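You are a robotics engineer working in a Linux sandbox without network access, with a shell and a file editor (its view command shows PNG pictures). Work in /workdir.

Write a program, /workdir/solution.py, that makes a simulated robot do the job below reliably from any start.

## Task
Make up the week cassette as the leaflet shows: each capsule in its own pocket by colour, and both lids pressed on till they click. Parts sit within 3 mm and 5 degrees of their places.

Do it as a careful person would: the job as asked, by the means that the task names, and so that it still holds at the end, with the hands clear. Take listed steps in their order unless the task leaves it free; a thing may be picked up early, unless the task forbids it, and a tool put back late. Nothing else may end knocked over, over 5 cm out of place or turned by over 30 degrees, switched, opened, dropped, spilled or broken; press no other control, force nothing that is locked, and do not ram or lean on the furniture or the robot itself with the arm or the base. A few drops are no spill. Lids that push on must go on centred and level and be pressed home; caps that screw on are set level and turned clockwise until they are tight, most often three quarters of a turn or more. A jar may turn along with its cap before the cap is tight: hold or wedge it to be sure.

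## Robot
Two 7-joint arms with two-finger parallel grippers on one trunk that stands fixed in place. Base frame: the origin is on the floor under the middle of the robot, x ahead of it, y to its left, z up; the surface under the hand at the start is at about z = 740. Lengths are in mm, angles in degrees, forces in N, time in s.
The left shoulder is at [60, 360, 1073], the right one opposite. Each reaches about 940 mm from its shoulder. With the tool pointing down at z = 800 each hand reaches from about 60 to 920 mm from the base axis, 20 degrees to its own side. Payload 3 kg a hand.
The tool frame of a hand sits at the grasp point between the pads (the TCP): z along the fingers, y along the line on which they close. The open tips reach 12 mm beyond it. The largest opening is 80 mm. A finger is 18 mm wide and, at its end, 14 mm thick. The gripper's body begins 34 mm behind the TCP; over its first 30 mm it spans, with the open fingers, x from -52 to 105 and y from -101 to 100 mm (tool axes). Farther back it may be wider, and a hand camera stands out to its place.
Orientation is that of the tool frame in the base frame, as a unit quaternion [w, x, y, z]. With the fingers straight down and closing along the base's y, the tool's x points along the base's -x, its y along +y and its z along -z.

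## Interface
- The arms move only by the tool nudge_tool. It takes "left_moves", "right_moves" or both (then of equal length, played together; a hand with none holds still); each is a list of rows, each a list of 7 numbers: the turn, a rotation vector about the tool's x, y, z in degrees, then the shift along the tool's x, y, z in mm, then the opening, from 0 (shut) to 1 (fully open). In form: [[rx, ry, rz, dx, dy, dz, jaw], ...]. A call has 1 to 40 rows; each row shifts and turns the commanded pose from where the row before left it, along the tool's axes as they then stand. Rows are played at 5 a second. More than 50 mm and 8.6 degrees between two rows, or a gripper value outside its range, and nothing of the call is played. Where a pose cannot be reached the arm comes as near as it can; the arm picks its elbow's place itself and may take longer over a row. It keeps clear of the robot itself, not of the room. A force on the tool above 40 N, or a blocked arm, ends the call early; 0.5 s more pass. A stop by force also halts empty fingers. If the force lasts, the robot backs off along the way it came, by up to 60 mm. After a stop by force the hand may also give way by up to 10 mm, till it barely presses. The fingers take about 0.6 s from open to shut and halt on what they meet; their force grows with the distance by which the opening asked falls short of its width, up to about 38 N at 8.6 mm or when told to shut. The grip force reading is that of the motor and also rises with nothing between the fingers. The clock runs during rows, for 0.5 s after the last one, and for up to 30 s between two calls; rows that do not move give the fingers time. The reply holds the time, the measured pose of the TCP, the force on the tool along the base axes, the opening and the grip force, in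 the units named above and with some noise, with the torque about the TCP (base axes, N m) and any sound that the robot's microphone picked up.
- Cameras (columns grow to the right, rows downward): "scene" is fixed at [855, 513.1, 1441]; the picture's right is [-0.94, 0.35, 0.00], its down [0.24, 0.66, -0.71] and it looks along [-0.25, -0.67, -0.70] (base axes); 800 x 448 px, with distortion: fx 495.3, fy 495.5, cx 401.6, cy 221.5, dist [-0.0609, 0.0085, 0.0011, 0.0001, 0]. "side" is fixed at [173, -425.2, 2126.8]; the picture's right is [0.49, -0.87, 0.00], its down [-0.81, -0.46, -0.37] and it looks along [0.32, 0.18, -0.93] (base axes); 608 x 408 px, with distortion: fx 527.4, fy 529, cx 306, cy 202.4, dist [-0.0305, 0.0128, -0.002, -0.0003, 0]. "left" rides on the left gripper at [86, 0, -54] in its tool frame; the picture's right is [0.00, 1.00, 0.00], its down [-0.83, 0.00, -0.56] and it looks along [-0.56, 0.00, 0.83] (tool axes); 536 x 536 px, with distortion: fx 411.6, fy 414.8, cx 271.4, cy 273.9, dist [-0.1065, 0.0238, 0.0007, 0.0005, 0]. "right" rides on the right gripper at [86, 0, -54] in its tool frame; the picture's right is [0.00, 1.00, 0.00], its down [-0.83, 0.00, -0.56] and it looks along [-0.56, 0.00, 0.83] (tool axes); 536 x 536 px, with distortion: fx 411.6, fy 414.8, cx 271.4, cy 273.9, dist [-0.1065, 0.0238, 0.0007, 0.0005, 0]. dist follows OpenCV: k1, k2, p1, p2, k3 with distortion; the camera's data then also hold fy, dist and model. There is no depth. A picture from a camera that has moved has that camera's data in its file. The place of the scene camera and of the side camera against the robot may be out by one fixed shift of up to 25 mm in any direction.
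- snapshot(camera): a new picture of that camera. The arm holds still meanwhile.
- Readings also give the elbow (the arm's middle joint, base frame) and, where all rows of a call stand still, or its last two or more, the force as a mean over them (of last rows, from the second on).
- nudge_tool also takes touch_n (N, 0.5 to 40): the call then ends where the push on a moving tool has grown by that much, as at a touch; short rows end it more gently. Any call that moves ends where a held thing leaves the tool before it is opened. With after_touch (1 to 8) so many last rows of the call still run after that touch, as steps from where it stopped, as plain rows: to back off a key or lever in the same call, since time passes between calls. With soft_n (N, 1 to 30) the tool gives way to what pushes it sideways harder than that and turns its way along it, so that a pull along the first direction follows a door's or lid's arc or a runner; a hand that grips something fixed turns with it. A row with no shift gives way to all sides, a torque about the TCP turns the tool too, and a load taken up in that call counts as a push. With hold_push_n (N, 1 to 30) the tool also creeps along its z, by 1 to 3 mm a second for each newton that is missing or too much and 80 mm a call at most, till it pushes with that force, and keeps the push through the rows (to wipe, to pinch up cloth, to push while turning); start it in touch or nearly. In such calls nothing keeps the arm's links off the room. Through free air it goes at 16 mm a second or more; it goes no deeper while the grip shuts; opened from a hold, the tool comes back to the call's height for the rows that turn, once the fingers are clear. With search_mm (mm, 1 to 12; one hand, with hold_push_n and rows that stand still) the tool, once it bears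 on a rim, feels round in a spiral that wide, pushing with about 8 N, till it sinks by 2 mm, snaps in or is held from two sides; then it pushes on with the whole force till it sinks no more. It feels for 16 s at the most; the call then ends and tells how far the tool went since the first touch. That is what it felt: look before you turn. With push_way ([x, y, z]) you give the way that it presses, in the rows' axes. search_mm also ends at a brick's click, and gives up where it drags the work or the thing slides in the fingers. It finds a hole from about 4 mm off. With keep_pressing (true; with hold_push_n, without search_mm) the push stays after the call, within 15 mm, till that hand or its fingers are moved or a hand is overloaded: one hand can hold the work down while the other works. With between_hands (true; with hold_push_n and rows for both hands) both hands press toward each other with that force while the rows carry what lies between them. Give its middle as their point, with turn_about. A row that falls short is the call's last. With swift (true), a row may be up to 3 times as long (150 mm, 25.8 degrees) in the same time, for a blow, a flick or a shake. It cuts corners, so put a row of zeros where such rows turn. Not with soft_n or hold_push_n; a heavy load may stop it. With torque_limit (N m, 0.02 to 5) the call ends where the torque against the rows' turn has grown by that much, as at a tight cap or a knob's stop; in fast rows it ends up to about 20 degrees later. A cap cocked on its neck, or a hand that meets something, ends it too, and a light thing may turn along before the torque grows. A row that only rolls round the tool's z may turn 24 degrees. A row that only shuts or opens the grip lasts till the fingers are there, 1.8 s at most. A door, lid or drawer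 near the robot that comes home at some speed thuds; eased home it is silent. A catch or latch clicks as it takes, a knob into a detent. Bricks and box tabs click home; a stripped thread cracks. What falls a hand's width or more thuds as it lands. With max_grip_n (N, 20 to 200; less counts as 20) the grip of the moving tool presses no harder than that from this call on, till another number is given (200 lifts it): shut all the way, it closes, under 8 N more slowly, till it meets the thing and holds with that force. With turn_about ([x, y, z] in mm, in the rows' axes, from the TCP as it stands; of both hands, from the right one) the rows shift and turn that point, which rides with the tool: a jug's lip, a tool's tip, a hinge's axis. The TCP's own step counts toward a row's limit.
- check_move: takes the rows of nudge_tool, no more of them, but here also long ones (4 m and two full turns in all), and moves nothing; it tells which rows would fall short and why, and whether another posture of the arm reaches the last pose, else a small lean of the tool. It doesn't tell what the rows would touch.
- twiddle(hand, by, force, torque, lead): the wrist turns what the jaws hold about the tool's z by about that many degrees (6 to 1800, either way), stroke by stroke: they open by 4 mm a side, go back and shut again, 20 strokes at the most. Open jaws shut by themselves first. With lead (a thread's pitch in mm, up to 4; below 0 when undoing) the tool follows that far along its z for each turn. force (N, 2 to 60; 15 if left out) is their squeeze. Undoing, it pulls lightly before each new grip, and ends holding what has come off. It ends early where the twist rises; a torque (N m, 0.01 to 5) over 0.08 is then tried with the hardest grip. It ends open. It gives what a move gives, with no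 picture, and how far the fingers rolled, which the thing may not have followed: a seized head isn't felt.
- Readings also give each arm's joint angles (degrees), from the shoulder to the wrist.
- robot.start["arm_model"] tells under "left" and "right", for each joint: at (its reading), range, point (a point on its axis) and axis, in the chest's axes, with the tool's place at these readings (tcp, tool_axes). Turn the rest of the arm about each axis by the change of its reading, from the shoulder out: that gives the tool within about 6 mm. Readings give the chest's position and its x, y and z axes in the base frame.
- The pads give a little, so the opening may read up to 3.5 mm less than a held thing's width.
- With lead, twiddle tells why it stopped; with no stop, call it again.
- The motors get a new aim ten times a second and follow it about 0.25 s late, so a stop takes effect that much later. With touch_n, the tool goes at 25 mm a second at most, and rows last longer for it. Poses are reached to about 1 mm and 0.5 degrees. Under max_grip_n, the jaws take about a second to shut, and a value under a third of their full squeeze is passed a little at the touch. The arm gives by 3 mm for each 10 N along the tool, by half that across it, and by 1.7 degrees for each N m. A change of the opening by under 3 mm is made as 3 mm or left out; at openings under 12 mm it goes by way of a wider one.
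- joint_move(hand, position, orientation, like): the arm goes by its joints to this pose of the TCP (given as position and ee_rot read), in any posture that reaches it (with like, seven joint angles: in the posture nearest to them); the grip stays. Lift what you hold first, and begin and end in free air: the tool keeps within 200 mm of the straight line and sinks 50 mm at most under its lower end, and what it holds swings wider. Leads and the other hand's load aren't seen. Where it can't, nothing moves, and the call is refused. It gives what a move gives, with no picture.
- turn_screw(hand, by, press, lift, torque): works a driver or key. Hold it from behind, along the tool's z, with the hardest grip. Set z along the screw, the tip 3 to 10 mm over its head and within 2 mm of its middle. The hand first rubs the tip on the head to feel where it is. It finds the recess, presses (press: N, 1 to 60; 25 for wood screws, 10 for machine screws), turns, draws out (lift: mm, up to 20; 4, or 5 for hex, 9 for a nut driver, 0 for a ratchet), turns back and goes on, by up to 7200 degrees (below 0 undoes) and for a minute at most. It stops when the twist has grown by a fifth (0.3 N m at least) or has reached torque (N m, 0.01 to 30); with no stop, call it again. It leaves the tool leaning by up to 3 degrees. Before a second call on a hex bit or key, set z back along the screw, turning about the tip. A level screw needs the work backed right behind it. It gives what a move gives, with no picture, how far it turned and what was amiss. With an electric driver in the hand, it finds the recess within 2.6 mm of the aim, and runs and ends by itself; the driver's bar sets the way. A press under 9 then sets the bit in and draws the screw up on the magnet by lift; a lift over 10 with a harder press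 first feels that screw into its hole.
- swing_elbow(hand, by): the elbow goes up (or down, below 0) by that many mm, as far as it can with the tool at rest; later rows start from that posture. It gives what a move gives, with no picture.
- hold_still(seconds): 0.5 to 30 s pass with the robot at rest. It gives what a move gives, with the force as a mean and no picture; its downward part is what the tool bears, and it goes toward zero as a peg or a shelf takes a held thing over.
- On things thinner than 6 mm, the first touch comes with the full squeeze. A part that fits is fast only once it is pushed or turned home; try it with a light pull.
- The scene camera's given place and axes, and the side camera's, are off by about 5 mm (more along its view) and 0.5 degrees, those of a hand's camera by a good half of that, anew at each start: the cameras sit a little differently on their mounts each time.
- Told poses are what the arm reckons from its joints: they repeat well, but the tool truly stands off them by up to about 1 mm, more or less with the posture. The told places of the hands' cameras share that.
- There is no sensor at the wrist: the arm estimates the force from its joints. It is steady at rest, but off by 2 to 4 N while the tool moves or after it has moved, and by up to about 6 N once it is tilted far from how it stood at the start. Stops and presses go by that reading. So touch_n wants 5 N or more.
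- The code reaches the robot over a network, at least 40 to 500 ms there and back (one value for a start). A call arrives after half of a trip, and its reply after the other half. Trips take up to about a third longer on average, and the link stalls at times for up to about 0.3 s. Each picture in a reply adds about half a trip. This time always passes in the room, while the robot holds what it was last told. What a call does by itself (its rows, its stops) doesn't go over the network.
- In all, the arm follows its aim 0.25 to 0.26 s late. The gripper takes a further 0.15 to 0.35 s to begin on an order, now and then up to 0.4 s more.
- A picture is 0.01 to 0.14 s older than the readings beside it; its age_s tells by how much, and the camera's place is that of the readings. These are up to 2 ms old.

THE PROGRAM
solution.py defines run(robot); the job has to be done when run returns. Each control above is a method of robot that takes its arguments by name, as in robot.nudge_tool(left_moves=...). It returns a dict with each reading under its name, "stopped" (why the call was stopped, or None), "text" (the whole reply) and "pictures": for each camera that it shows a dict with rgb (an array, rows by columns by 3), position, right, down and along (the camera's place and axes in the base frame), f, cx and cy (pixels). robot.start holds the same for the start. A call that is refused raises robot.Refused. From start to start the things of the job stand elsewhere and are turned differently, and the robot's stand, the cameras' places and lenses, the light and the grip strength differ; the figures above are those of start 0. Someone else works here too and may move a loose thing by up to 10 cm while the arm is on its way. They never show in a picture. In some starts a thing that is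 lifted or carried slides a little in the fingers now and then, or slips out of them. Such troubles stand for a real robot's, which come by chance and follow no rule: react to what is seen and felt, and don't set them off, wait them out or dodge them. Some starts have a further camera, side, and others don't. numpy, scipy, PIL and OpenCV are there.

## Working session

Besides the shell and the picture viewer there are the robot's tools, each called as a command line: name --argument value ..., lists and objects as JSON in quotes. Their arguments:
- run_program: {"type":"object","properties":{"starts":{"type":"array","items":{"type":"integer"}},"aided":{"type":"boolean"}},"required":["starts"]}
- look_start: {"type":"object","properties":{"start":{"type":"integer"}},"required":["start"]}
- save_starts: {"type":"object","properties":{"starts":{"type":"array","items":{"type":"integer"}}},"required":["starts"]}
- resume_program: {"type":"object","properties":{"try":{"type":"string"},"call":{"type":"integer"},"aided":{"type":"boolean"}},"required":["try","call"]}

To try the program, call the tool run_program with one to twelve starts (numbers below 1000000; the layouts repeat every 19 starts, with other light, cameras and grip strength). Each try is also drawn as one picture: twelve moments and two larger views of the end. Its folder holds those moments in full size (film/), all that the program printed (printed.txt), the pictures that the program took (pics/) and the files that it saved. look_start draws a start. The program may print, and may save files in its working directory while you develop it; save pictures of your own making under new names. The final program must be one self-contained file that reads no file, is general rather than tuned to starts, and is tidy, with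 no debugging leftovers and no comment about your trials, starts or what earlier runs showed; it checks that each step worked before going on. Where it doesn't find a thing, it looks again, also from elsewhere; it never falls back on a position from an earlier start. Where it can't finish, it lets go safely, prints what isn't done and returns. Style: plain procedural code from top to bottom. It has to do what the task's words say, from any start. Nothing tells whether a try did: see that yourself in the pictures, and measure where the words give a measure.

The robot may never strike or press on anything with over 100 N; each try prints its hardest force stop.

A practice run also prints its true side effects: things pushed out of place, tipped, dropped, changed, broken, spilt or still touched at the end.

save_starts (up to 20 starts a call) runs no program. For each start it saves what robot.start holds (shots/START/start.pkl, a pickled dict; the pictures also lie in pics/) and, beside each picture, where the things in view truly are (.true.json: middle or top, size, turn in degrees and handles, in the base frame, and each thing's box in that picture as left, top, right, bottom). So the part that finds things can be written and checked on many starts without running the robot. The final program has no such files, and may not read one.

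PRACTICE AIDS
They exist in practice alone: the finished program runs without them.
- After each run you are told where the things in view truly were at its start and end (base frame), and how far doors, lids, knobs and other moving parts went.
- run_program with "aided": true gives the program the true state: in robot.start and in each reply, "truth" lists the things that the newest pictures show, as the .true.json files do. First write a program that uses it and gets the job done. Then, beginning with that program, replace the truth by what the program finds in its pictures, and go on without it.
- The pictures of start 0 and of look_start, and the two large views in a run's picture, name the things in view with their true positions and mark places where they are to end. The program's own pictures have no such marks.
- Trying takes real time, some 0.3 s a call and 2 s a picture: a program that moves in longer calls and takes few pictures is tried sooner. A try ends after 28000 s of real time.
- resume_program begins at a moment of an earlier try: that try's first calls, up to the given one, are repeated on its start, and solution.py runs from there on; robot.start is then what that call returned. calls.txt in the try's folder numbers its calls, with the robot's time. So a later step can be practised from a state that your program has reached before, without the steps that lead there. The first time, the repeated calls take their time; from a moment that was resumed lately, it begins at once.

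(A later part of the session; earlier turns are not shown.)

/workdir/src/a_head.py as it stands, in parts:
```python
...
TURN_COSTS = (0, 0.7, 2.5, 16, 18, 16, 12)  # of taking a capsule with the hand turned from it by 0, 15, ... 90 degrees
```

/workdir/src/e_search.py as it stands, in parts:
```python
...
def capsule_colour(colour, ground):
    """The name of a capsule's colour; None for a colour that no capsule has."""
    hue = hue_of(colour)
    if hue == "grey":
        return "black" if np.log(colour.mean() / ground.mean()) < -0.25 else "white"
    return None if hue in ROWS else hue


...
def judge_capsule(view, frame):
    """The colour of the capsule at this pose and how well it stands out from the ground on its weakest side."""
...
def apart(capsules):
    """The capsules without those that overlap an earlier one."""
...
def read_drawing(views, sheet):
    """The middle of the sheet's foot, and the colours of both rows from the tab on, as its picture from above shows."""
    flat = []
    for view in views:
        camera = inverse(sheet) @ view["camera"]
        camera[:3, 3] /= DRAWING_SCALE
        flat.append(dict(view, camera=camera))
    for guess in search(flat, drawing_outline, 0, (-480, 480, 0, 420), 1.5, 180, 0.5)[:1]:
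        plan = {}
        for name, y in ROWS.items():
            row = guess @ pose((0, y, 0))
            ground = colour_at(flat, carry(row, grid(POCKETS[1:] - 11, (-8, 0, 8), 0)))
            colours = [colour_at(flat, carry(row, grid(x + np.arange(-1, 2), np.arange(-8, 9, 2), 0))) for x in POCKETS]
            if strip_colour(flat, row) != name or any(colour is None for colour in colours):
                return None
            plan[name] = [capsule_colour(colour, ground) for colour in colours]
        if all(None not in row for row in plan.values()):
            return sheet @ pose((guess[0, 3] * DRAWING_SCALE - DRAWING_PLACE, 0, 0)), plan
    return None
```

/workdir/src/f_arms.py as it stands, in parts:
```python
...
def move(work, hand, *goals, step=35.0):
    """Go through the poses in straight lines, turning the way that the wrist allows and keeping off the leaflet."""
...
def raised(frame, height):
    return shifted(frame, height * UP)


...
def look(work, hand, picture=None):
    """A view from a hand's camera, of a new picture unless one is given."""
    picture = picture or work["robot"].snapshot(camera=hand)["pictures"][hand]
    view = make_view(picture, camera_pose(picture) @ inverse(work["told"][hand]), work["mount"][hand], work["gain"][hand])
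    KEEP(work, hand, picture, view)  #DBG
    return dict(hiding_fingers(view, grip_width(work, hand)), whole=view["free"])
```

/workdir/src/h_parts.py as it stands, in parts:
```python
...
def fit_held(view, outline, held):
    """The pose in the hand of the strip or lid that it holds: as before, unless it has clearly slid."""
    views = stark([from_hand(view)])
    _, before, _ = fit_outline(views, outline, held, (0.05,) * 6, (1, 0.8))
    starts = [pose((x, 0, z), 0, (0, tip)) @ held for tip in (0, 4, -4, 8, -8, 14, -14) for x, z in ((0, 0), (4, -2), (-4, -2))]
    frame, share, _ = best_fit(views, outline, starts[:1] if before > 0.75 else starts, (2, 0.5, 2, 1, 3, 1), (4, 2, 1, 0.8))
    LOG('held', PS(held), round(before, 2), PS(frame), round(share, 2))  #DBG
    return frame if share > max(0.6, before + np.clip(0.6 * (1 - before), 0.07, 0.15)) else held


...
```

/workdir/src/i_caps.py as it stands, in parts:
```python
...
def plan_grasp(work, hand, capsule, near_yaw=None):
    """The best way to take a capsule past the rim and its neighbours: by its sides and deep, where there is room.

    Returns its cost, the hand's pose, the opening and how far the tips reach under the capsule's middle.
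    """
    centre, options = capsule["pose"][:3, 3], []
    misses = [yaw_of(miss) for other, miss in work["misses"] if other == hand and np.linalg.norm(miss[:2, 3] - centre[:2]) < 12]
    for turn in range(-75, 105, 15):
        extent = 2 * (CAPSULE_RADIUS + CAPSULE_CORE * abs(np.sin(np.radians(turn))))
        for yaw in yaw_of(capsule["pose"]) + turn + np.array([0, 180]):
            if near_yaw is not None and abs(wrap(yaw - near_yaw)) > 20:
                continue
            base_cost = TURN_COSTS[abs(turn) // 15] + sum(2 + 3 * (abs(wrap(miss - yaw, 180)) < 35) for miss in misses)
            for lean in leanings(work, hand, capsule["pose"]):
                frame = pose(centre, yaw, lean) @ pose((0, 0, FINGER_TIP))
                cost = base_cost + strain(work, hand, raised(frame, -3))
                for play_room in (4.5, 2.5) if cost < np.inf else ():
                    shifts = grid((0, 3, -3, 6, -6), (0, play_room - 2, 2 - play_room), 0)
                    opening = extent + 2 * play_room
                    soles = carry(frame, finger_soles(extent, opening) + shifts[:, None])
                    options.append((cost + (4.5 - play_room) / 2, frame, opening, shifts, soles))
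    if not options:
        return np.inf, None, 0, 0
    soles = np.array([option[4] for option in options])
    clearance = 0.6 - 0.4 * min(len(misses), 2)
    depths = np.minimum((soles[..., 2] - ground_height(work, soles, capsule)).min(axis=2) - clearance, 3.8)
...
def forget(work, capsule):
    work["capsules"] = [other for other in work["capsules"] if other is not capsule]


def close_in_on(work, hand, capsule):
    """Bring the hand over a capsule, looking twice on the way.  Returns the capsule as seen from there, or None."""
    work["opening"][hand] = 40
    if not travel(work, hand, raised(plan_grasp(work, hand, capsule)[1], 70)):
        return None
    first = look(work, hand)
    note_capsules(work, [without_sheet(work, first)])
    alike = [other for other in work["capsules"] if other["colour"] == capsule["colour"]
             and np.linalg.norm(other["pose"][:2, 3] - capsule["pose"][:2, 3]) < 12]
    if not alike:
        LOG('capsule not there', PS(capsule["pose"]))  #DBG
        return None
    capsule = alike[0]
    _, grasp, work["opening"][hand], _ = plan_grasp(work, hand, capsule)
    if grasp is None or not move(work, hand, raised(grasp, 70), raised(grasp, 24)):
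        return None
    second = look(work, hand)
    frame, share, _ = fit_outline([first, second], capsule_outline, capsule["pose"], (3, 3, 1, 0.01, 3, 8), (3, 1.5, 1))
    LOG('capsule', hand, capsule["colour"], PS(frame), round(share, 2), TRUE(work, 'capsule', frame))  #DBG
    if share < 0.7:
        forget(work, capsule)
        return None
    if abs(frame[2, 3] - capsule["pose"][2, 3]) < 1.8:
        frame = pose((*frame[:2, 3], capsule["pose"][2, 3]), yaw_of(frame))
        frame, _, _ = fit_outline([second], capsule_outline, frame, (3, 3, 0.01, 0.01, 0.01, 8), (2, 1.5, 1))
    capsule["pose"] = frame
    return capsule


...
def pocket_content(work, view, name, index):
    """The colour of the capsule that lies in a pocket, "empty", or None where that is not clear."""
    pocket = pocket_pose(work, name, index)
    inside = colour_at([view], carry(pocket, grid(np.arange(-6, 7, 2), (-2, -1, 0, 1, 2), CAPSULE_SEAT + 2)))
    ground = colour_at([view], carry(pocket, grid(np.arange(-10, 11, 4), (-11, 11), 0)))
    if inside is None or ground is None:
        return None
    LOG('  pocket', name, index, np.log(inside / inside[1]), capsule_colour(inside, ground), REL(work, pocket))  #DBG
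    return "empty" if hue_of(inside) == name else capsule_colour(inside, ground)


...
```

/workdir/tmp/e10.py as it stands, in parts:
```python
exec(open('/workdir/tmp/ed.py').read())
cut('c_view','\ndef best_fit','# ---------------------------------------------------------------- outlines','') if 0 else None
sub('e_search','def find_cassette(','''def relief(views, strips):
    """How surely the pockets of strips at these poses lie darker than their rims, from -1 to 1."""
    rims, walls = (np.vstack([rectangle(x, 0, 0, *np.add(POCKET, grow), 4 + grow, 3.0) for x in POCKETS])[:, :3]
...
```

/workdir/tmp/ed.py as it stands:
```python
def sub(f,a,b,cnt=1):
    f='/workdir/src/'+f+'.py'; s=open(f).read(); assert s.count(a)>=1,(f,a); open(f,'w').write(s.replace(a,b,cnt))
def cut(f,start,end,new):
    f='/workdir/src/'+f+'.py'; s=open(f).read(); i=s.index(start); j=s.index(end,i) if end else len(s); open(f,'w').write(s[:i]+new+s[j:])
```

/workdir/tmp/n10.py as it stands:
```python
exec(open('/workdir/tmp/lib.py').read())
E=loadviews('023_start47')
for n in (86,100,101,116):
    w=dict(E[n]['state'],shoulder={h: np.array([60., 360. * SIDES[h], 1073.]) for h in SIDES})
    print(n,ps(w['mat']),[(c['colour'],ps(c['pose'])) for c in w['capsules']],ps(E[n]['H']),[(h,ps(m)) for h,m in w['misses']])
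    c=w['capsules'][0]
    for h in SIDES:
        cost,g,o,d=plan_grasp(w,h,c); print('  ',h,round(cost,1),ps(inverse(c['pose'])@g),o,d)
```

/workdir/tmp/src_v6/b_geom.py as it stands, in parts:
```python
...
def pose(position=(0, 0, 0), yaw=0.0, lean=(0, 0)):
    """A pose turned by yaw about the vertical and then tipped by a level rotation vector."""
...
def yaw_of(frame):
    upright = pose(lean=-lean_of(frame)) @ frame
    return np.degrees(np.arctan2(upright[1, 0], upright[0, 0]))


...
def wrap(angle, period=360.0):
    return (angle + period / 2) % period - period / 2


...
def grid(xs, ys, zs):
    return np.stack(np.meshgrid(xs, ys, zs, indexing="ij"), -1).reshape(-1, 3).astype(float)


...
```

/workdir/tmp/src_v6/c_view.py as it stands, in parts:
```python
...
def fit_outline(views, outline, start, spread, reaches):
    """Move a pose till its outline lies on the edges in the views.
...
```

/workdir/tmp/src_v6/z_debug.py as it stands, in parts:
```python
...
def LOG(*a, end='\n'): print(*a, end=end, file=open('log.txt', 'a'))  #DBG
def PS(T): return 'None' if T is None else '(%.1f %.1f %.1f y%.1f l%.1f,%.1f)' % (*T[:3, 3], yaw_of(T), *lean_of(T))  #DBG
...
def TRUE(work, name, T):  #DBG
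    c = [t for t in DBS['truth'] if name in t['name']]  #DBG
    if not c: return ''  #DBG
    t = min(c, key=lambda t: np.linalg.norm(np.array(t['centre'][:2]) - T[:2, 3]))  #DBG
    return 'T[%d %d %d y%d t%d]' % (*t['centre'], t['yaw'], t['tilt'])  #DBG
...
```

View /workdir/tmp/o.png

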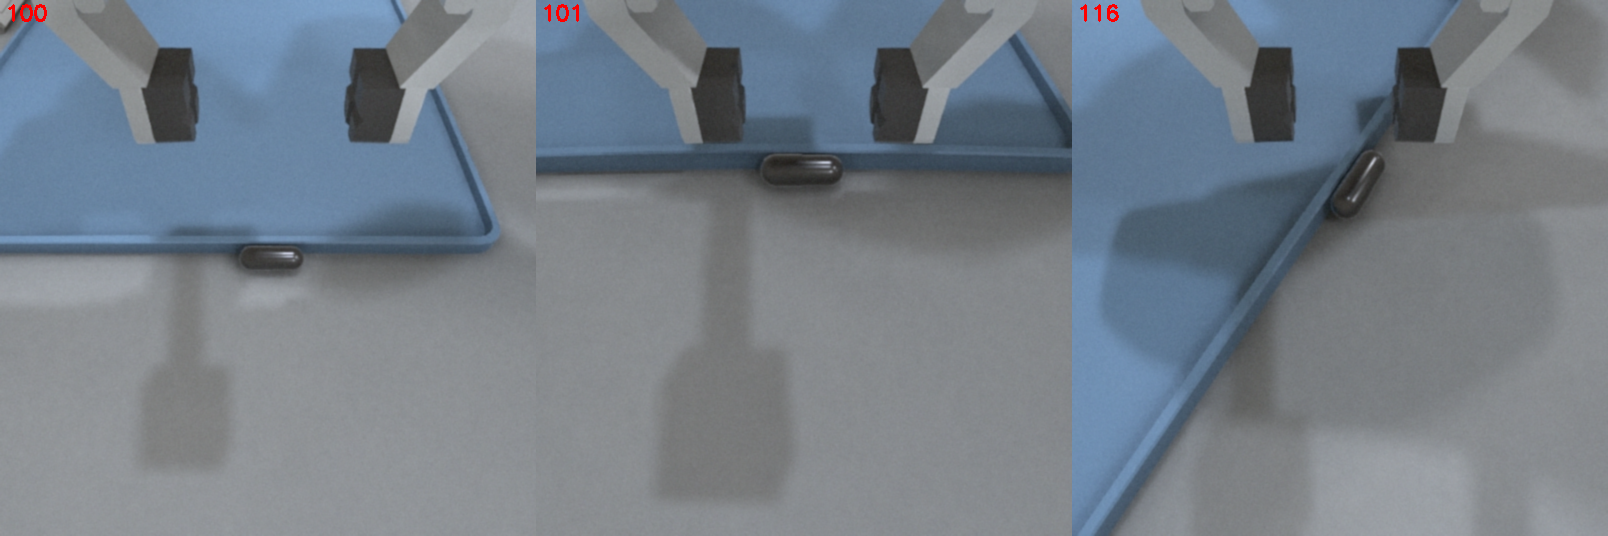

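```bash
cd /workdir; cat > tmp/e11.py <<'EOF'
exec(open('/workdir/tmp/ed.py').read())
sub('i_caps','''    for turn in range(-75, 105, 15):
''','''    along_walls = [wrap(yaw_of(work[key]) + side - yaw_of(capsule["pose"]), 180) for key in ("mat", "cassette") for side in (0, 90)]
    for turn in [*range(-75, 105, 15), *along_walls]:
''')
sub('i_caps','''            base_cost = TURN_COSTS[abs(turn) // 15] + sum(2 + 3 * (abs(wrap(miss - yaw, 180)) < 35) for miss in misses)
''','''            base_cost = np.interp(abs(turn), range(0, 105, 15), TURN_COSTS)
            base_cost += sum(2 + 3 * (abs(wrap(miss - yaw, 180)) < 35) for miss in misses)
''')
sub('i_caps','grid((0, 3, -3, 6, -6),','grid((0, 3, -3, 6, -6, 7.3, -7.3),')
cut('i_caps','    if not alike:\n','    if abs(frame[2, 3] - capsule','''    capsule = alike[0] if alike else capsule
    work["capsules"] = apart([capsule] + work["capsules"])
    _, grasp, work["opening"][hand], _ = plan_grasp(work, hand, capsule)
    if grasp is None or not move(work, hand, raised(grasp, 70), raised(grasp, 24)):
        return None
    second = look(work, hand)
    starts = [capsule["pose"] @ pose(shift) for shift in grid((0, 3, -3), (0, 3, -3), 0)]
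    frame, share, _ = best_fit([first, second], capsule_outline, starts, (3, 3, 1, 0.01, 3, 8), (3, 1.5, 1), 0.85)
    LOG('capsule', hand, capsule["colour"], PS(frame), round(share, 2), TRUE(work, 'capsule', frame), '' if alike else 'UNSEEN')  #DBG
    if share < 0.7 or not alike and judge_capsule(second, frame)[0] != capsule["colour"]:
        forget(work, capsule)
        return None
''')
cut('c_view','\n\ndef best_fit',None,'''
def best_fit(views, outline, starts, spread, reaches, enough):
    """The first fit from several starts that has so large a share, or else the best."""
    fits = []
    for start in starts:
        fits.append(fit_outline(views, outline, start, spread, reaches))
        if fits[-1][1] >= enough:
            break
    return max(fits, key=lambda fit: fit[1])

''')
sub('h_parts','starts[:1] if before > 0.75 else starts, (2, 0.5, 2, 1, 3, 1), (4, 2, 1, 0.8))','starts, (2, 0.5, 2, 1, 3, 1), (4, 2, 1, 0.8), 0.85 if before > 0.75 else 1)')
sub('e_search','''if np.log(colour.mean() / ground.mean()) < -0.25 else''','''if colour.mean() < ground.mean() else''')
sub('e_search','capsule_colour(colour, ground) for colour in colours','capsule_colour(colour, 0.78 * ground) for colour in colours')
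sub('i_caps','else capsule_colour(inside, ground)','else capsule_colour(inside, 0.78 * ground)')
sub('i_caps','np.log(inside / inside[1]), capsule_colour(inside, ground)','np.log(inside / inside[1]), round(np.log(inside.mean() / ground.mean()), 2), capsule_colour(inside, 0.78 * ground)')
EOF
python3 tmp/e11.py; python3 tmp/n10.py | grep "^   "; sed -n '/^def best_fit/,/^def pad/p' <(cat src/*.py)
```

```text
   left 15.2 (0.0 6.0 8.6 y-90.0 l0.0,0.0) 34.2 3.8
   right 27.6 (-0.8 5.2 11.1 y90.0 l4.4,-4.1) 34.2 1.6516837114802683
   left 15.2 (-0.0 6.0 8.6 y-90.0 l-0.0,-0.0) 34.2 3.8
   right 31.7 (1.7 5.2 10.8 y90.0 l4.3,-4.2) 34.2 2.1903010122020303
   left 15.2 (-0.0 6.0 8.6 y-90.0 l-0.0,-0.0) 34.2 3.8
   right 31.7 (1.7 5.2 10.8 y90.0 l4.3,-4.2) 34.2 2.1903010122020303
   left 20.9 (0.3 6.0 8.6 y-92.8 l0.0,0.0) 34.18142851825738 3.8
   right 35.8 (0.8 4.0 13.5 y87.2 l8.1,-8.8) 34.18142851825738 -0.11775540506432658
def best_fit(views, outline, starts, spread, reaches, enough):
    """The first fit from several starts that has so large a share, or else the best."""
    fits = []
    for start in starts:
        fits.append(fit_outline(views, outline, start, spread, reaches))
        if fits[-1][1] >= enough:
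            break
    return max(fits, key=lambda fit: fit[1])


# ---------------------------------------------------------------- outlines of the things

def pad_outline(opening):
```

```bash
cd /workdir; for r in 023_start42 018_start15 023_start41 020_start9; do echo $r; sed -n '/=== lids/,$p' runs/$r/log.txt | grep -E "part|held|grasp|lowered" | cut -c1-130 | awk '!(/lowered/ && p ~ /lowered/){print} {p=$0}'; done
```

```text
023_start42
   #84 part (700.4 -369.1 747.9 y88.1 l1.0,-1.2) 1.08 T[651 -143 755 y163 t0]
   #85 part (698.7 -373.3 752.2 y87.7 l0.1,-0.0) 0.99 T[651 -143 755 y163 t0]
grasp (-0.1 -0.7 0.5 y-0.1 l-0.1,0.1)
   #86 held (0.1 0.0 -15.4 y0.0 l0.0,-0.1) 0.97 (-0.4 0.0 -15.6 y0.2 l-0.0,-0.3) 0.96
   #87 held (0.1 0.0 -15.4 y0.0 l0.0,-0.1) 0.94 (-0.2 0.1 -16.6 y-0.0 l-0.1,0.3) 1.0
   #88 held (0.1 0.0 -15.4 y0.0 l0.0,-0.1) 0.98 (-0.7 -0.1 -15.3 y0.2 l-0.1,-0.0) 0.99
lowered (0.2 0.2 0.6 y-0.2 l-0.0,0.1) [-1.2, -0.6, 2.7] None
   #89 part (770.0 -374.5 748.8 y88.3 l1.6,-0.9) 1.04 T[650 -143 755 y162 t0]
   #90 part (768.6 -376.0 752.3 y87.7 l0.1,-0.4) 0.99 T[650 -143 755 y162 t0]
grasp (-0.2 0.3 -0.8 y-0.1 l0.0,-0.1)
   #91 held (0.1 0.0 -14.1 y0.0 l0.0,0.1) 0.95 (-0.2 -0.1 -14.6 y-0.1 l-0.0,0.0) 0.93
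   #92 held (0.1 0.0 -14.1 y0.0 l0.0,0.1) 0.89 (-0.4 0.3 -13.8 y-0.5 l0.2,1.5) 0.9
   #93 held (0.1 0.0 -14.1 y0.0 l0.0,0.1) 0.84 (-0.7 0.4 -13.7 y0.2 l0.3,-0.6) 0.87
lowered (0.9 0.0 6.6 y0.3 l-0.2,-0.0) [-3.6, -2.7, 2.1] None
   #94 held (0.1 0.0 -14.1 y0.0 l0.0,0.1) 0.6 (-0.3 0.1 -19.9 y-0.1 l0.3,-1.1) 0.97
   #95 held (-0.3 0.1 -19.9 y-0.1 l0.3,-1.1) 0.96 (-0.2 0.4 -18.9 y-0.7 l0.3,0.7) 0.97
lowered (-0.2 0.0 1.0 y0.1 l-0.1,0.0) [-2.7, -1.4, 1.6] None
018_start15
   #93 part (736.4 -349.0 747.3 y83.0 l0.3,-1.3) 1.13 T[675 -99 755 y-33 t0]
   #94 part (734.3 -351.9 751.8 y82.5 l-0.4,0.4) 0.97 T[675 -99 755 y-33 t0]
grasp (0.0 0.3 0.1 y0.1 l0.1,0.2)
   #95 held (3.3 0.0 -15.0 y0.0 l0.0,-0.2) 0.94 (4.1 -0.2 -14.6 y-0.3 l-0.1,-0.3) 1.0
   #96 held (3.3 0.0 -15.0 y0.0 l0.0,-0.2) 0.64 (3.7 -0.3 -19.1 y-0.3 l-0.1,0.8) 0.96
   #97 held (3.7 -0.3 -19.1 y-0.3 l-0.1,0.8) 0.93 (4.3 -1.2 -20.8 y0.5 l-0.3,-0.3) 0.85
lowered (0.1 -1.1 1.4 y-0.2 l-0.2,0.1) [-0.3, -0.3, 1.0] None
   #98 part (804.8 -360.1 748.2 y83.2 l0.9,-1.1) 1.04 T[675 -99 755 y-33 t0]
   #99 part (804.5 -358.5 749.0 y83.1 l0.7,-1.8) 1.0 T[675 -99 755 y-33 t0]
grasp (0.8 0.1 0.9 y-0.2 l0.2,-0.2)
   #100 held (2.4 0.0 -15.8 y0.0 l0.0,0.2) 0.61 (3.7 0.3 -14.0 y-0.1 l0.0,2.1) 0.97
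   #101 held (3.7 0.3 -14.0 y-0.1 l0.0,2.1) 0.93 (3.7 -0.2 -14.2 y0.1 l-0.1,0.9) 0.93
   #102 held (3.7 0.3 -14.0 y-0.1 l0.0,2.1) 0.6 (3.6 0.1 -17.0 y-0.2 l-0.2,3.2) 0.94
lowered (-1.2 -0.7 4.8 y-0.2 l0.1,-0.1) [0.3, -1.3, -0.7] None
   #103 held (3.6 0.1 -17.0 y-0.2 l-0.2,3.2) 0.91 (1.9 0.3 -17.3 y-0.5 l-0.2,2.9) 0.94
   #104 held (3.6 0.1 -17.0 y-0.2 l-0.2,3.2) 0.7 (1.3 -0.1 -18.3 y-0.4 l-0.5,2.0) 0.98
lowered (-0.4 -0.3 1.8 y-0.0 l-0.2,0.3) [1.0, 0.4, 0.9] None
023_start41
   #102 part (778.9 -503.8 748.2 y88.9 l0.8,-0.8) 1.15 T[675 -177 755 y-100 t0]
   #103 part (777.3 -507.3 751.7 y88.6 l0.1,0.0) 1.0 T[675 -177 755 y-100 t0]
grasp (-0.3 -0.4 -0.1 y-0.0 l-0.0,0.2)
   #104 held (0.4 0.0 -14.7 y0.0 l0.0,-0.2) 0.96 (-0.0 -0.2 -14.1 y-0.1 l-0.1,-0.3) 0.99
   #105 held (0.4 0.0 -14.7 y0.0 l0.0,-0.2) 0.94 (-0.1 -0.1 -13.7 y0.1 l-0.0,-0.3) 0.98
   #106 held (0.4 0.0 -14.7 y0.0 l0.0,-0.2) 0.96 (-0.4 0.1 -13.4 y0.6 l0.0,-1.8) 0.96
lowered (-0.3 -0.1 -0.1 y-0.0 l-0.1,-0.2) [-0.1, 0.9, 1.0] None
   #107 part (708.4 -504.5 749.3 y89.2 l1.4,-0.4) 1.07 T[675 -179 755 y-100 t0]
   #108 part (707.5 -505.0 751.6 y88.6 l0.1,0.3) 1.03 T[675 -179 755 y-100 t0]
grasp (-0.7 -0.3 -0.4 y-0.2 l-0.0,-0.3)
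   #109 held (0.6 0.0 -14.5 y0.0 l0.0,0.3) 0.98 (-0.1 -0.2 -13.9 y0.2 l-0.3,0.0) 0.99
   #110 held (0.6 0.0 -14.5 y0.0 l0.0,0.3) 0.55 (-0.7 0.1 -18.7 y-0.3 l0.2,1.1) 0.9
   #111 held (-0.7 0.1 -18.7 y-0.3 l0.2,1.1) 0.97 (-1.0 0.1 -18.7 y-0.1 l0.3,0.6) 0.99
lowered (0.1 0.4 2.1 y-0.3 l0.1,0.3) [0.2, -0.5, 1.2] None
020_start9
   #143 part (720.9 -543.2 747.4 y93.2 l-0.3,-1.1) 1.03 T[646 -262 755 y-91 t0]
   #144 part (719.0 -547.1 752.6 y93.3 l0.2,-0.3) 1.01 T[646 -262 755 y-91 t0]
grasp (-0.0 -0.9 0.1 y-0.4 l-0.1,-0.2)
   #145 held (1.6 0.0 -15.0 y0.0 l0.0,0.2) 0.98 (0.2 0.1 -15.4 y-0.0 l0.2,-0.2) 0.96
   #146 held (1.6 0.0 -15.0 y0.0 l0.0,0.2) 0.97 (0.4 0.2 -15.2 y-0.1 l0.0,-0.1) 0.98
parts (617.0 -265.6 754.3 y-91.3 l-0.2,-0.2) mat (665.4 73.0 748.2 y-0.2 l0.0,-0.0) (804.8 -571.3 750.7 y87.6 l0.1,1.9) (647.4 -29
   #156 part (647.4 -293.8 770.2 y88.1 l-0.7,-5.2) 0.94 T[646 -262 755 y-91 t0]
   #157 part (646.4 -289.7 764.7 y88.9 l0.7,-0.2) 0.79 T[646 -262 755 y-91 t0]
grasp (0.1 0.3 1.4 y0.3 l0.2,-0.1)
   #158 held (1.5 0.0 -16.3 y0.0 l0.0,0.1) 0.74 (7.5 -0.3 -18.3 y-0.6 l-0.1,-10.0) 0.96
   #159 held (7.5 -0.3 -18.3 y-0.6 l-0.1,-10.0) 0.81 (6.2 0.5 -17.5 y-0.5 l0.0,-9.1) 0.82
parts (616.4 -266.7 754.9 y-91.3 l0.1,-0.2) mat (665.7 72.9 748.2 y0.1 l-0.0,0.0) (803.4 -572.3 752.2 y87.8 l0.2,2.4) (645.5 -328.
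   #169 part (643.9 -329.6 778.8 y89.0 l-2.8,-1.4) 0.96 T[646 -262 755 y-91 t0]
   #170 part (644.6 -323.9 771.6 y89.4 l1.2,-3.0) 0.84 T[646 -262 755 y-91 t0]
grasp (-0.8 0.3 0.5 y0.1 l-0.2,0.0)
   #171 held (2.4 0.0 -15.4 y0.0 l0.0,-0.0) 0.57 (-1.2 0.7 -19.3 y-0.8 l0.4,-3.2) 0.96
   #172 held (-1.2 0.7 -19.3 y-0.8 l0.4,-3.2) 0.94 (-1.1 0.9 -20.0 y-0.6 l0.6,-2.7) 0.91
   #173 held (-1.2 0.7 -19.3 y-0.8 l0.4,-3.2) 0.86 (-0.9 1.4 -20.1 y-1.1 l0.5,-2.6) 0.86
lowered (0.4 -0.5 1.0 y0.2 l0.2,0.0) [1.5, -1.3, 0.6] None
   #174 part (802.9 -568.1 749.0 y87.4 l-0.1,-1.0) 0.89 T[645 -261 755 y-91 t0]
   #175 part (801.5 -569.0 752.7 y87.4 l0.3,-0.3) 0.99 T[645 -261 755 y-91 t0]
grasp (-0.0 -0.3 -0.2 y-0.2 l0.3,-0.0)
   #176 held (1.6 0.0 -14.7 y0.0 l0.0,0.0) 0.98 (1.0 -0.0 -15.2 y-0.0 l0.1,-0.2) 0.93
   #177 held (1.6 0.0 -14.7 y0.0 l0.0,0.0) 0.95 (1.0 0.3 -13.8 y1.3 l0.2,-4.8) 0.98
   #178 held (1.6 0.0 -14.7 y0.0 l0.0,0.0) 0.99 (1.3 -0.3 -16.2 y0.2 l0.0,-1.4) 0.94
lowered (0.1 -1.0 0.8 y0.2 l0.2,-0.3) [1.2, -0.8, 1.3] None
```

```bash
cd /workdir; sed -i 's/0.85 if before > 0.75 else 1)/0 if before > 0.75 else 1)/; s/for x, z in ((0, 0), (4, -2), (-4, -2))\]/for x, z in ((0, 0), (0, -4), (4, -2), (-4, -2))]/' src/h_parts.py; for f in runs/0{08,15,16,18,23}_*/log.txt; do awk -v f=$f '/^===/{s=$0} /left the tool/{print substr(f,6,12), s, $4,$5, $(NF-4),$(NF-3),$(NF-2)}' $f; done; grep -h "in hand" runs/0{15,16,18,23}_*/log.txt | python3 -c "
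import sys,re,numpy as np
A=np.array([re.findall(r'\((\S+) (\S+) (\S+) y(\S+) l(\S+),(\S+)\) ([\d.]+)',l)[0] for l in sys.stdin],float)
np.set_printoptions(suppress=True,precision=1); print(len(A)); print(np.percentile(A,[0,1,5,50,95,99,100],axis=0))"
```

```text
008_start5/l === pocket evening 1 386.0 row 5 (725.6 200.3 796.8
008_start9/l === pocket evening 1 436.4 row 3 (719.1 103.3 796.3
015_start19/ === strip morning 39.4 row 4 (686.1 -204.4 804.0
015_start19/ === strip evening 245.3 row 4 (639.4 -168.4 805.2
015_start21/ === strip evening 108.4 row 3 (630.9 -424.3 828.4
016_start10/ === lids 500.0 row 10 (595.9 -291.4 804.9
018_start10/ === strip evening 110.2 row 7 (585.5 -384.1 793.0
023_start41/ === strip morning 36.9 row 7 (458.8 -355.1 791.3
023_start45/ === lids 1079.1 row 4 (718.6 -379.8 804.8
023_start45/ === lids 1079.1 row 4 (719.7 -378.2 805.4
363
[[-11.   -0.2 -10.   -1.5  -6.2  -5.1   0.8]
 [ -6.   -0.2  -9.4  -0.9  -1.6  -4.    0.9]
 [ -2.9  -0.2  -9.1  -0.6  -0.3  -3.4   0.9]
 [  0.1   0.   -8.4   0.1   0.   -1.7   1. ]
 [  1.8   0.1  -7.8   1.    0.3   0.8   1. ]
 [  3.6   0.2  -7.5   1.4   0.5   9.2   1. ]
 [  4.6   0.2  -7.2   2.4   6.1  19.4   1. ]]
```

```bash
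cd /workdir; ls; wc -l src/*.py
```

```text
pics
runs
shots
solution.py
src
start0
tmp
   39 src/a_head.py
   63 src/b_geom.py
  146 src/c_view.py
  112 src/d_models.py
  348 src/e_search.py
  183 src/f_arms.py
  186 src/g_survey.py
  281 src/h_parts.py
  366 src/i_caps.py
   52 src/j_run.py
   38 src/z_debug.py
 1814 total
```

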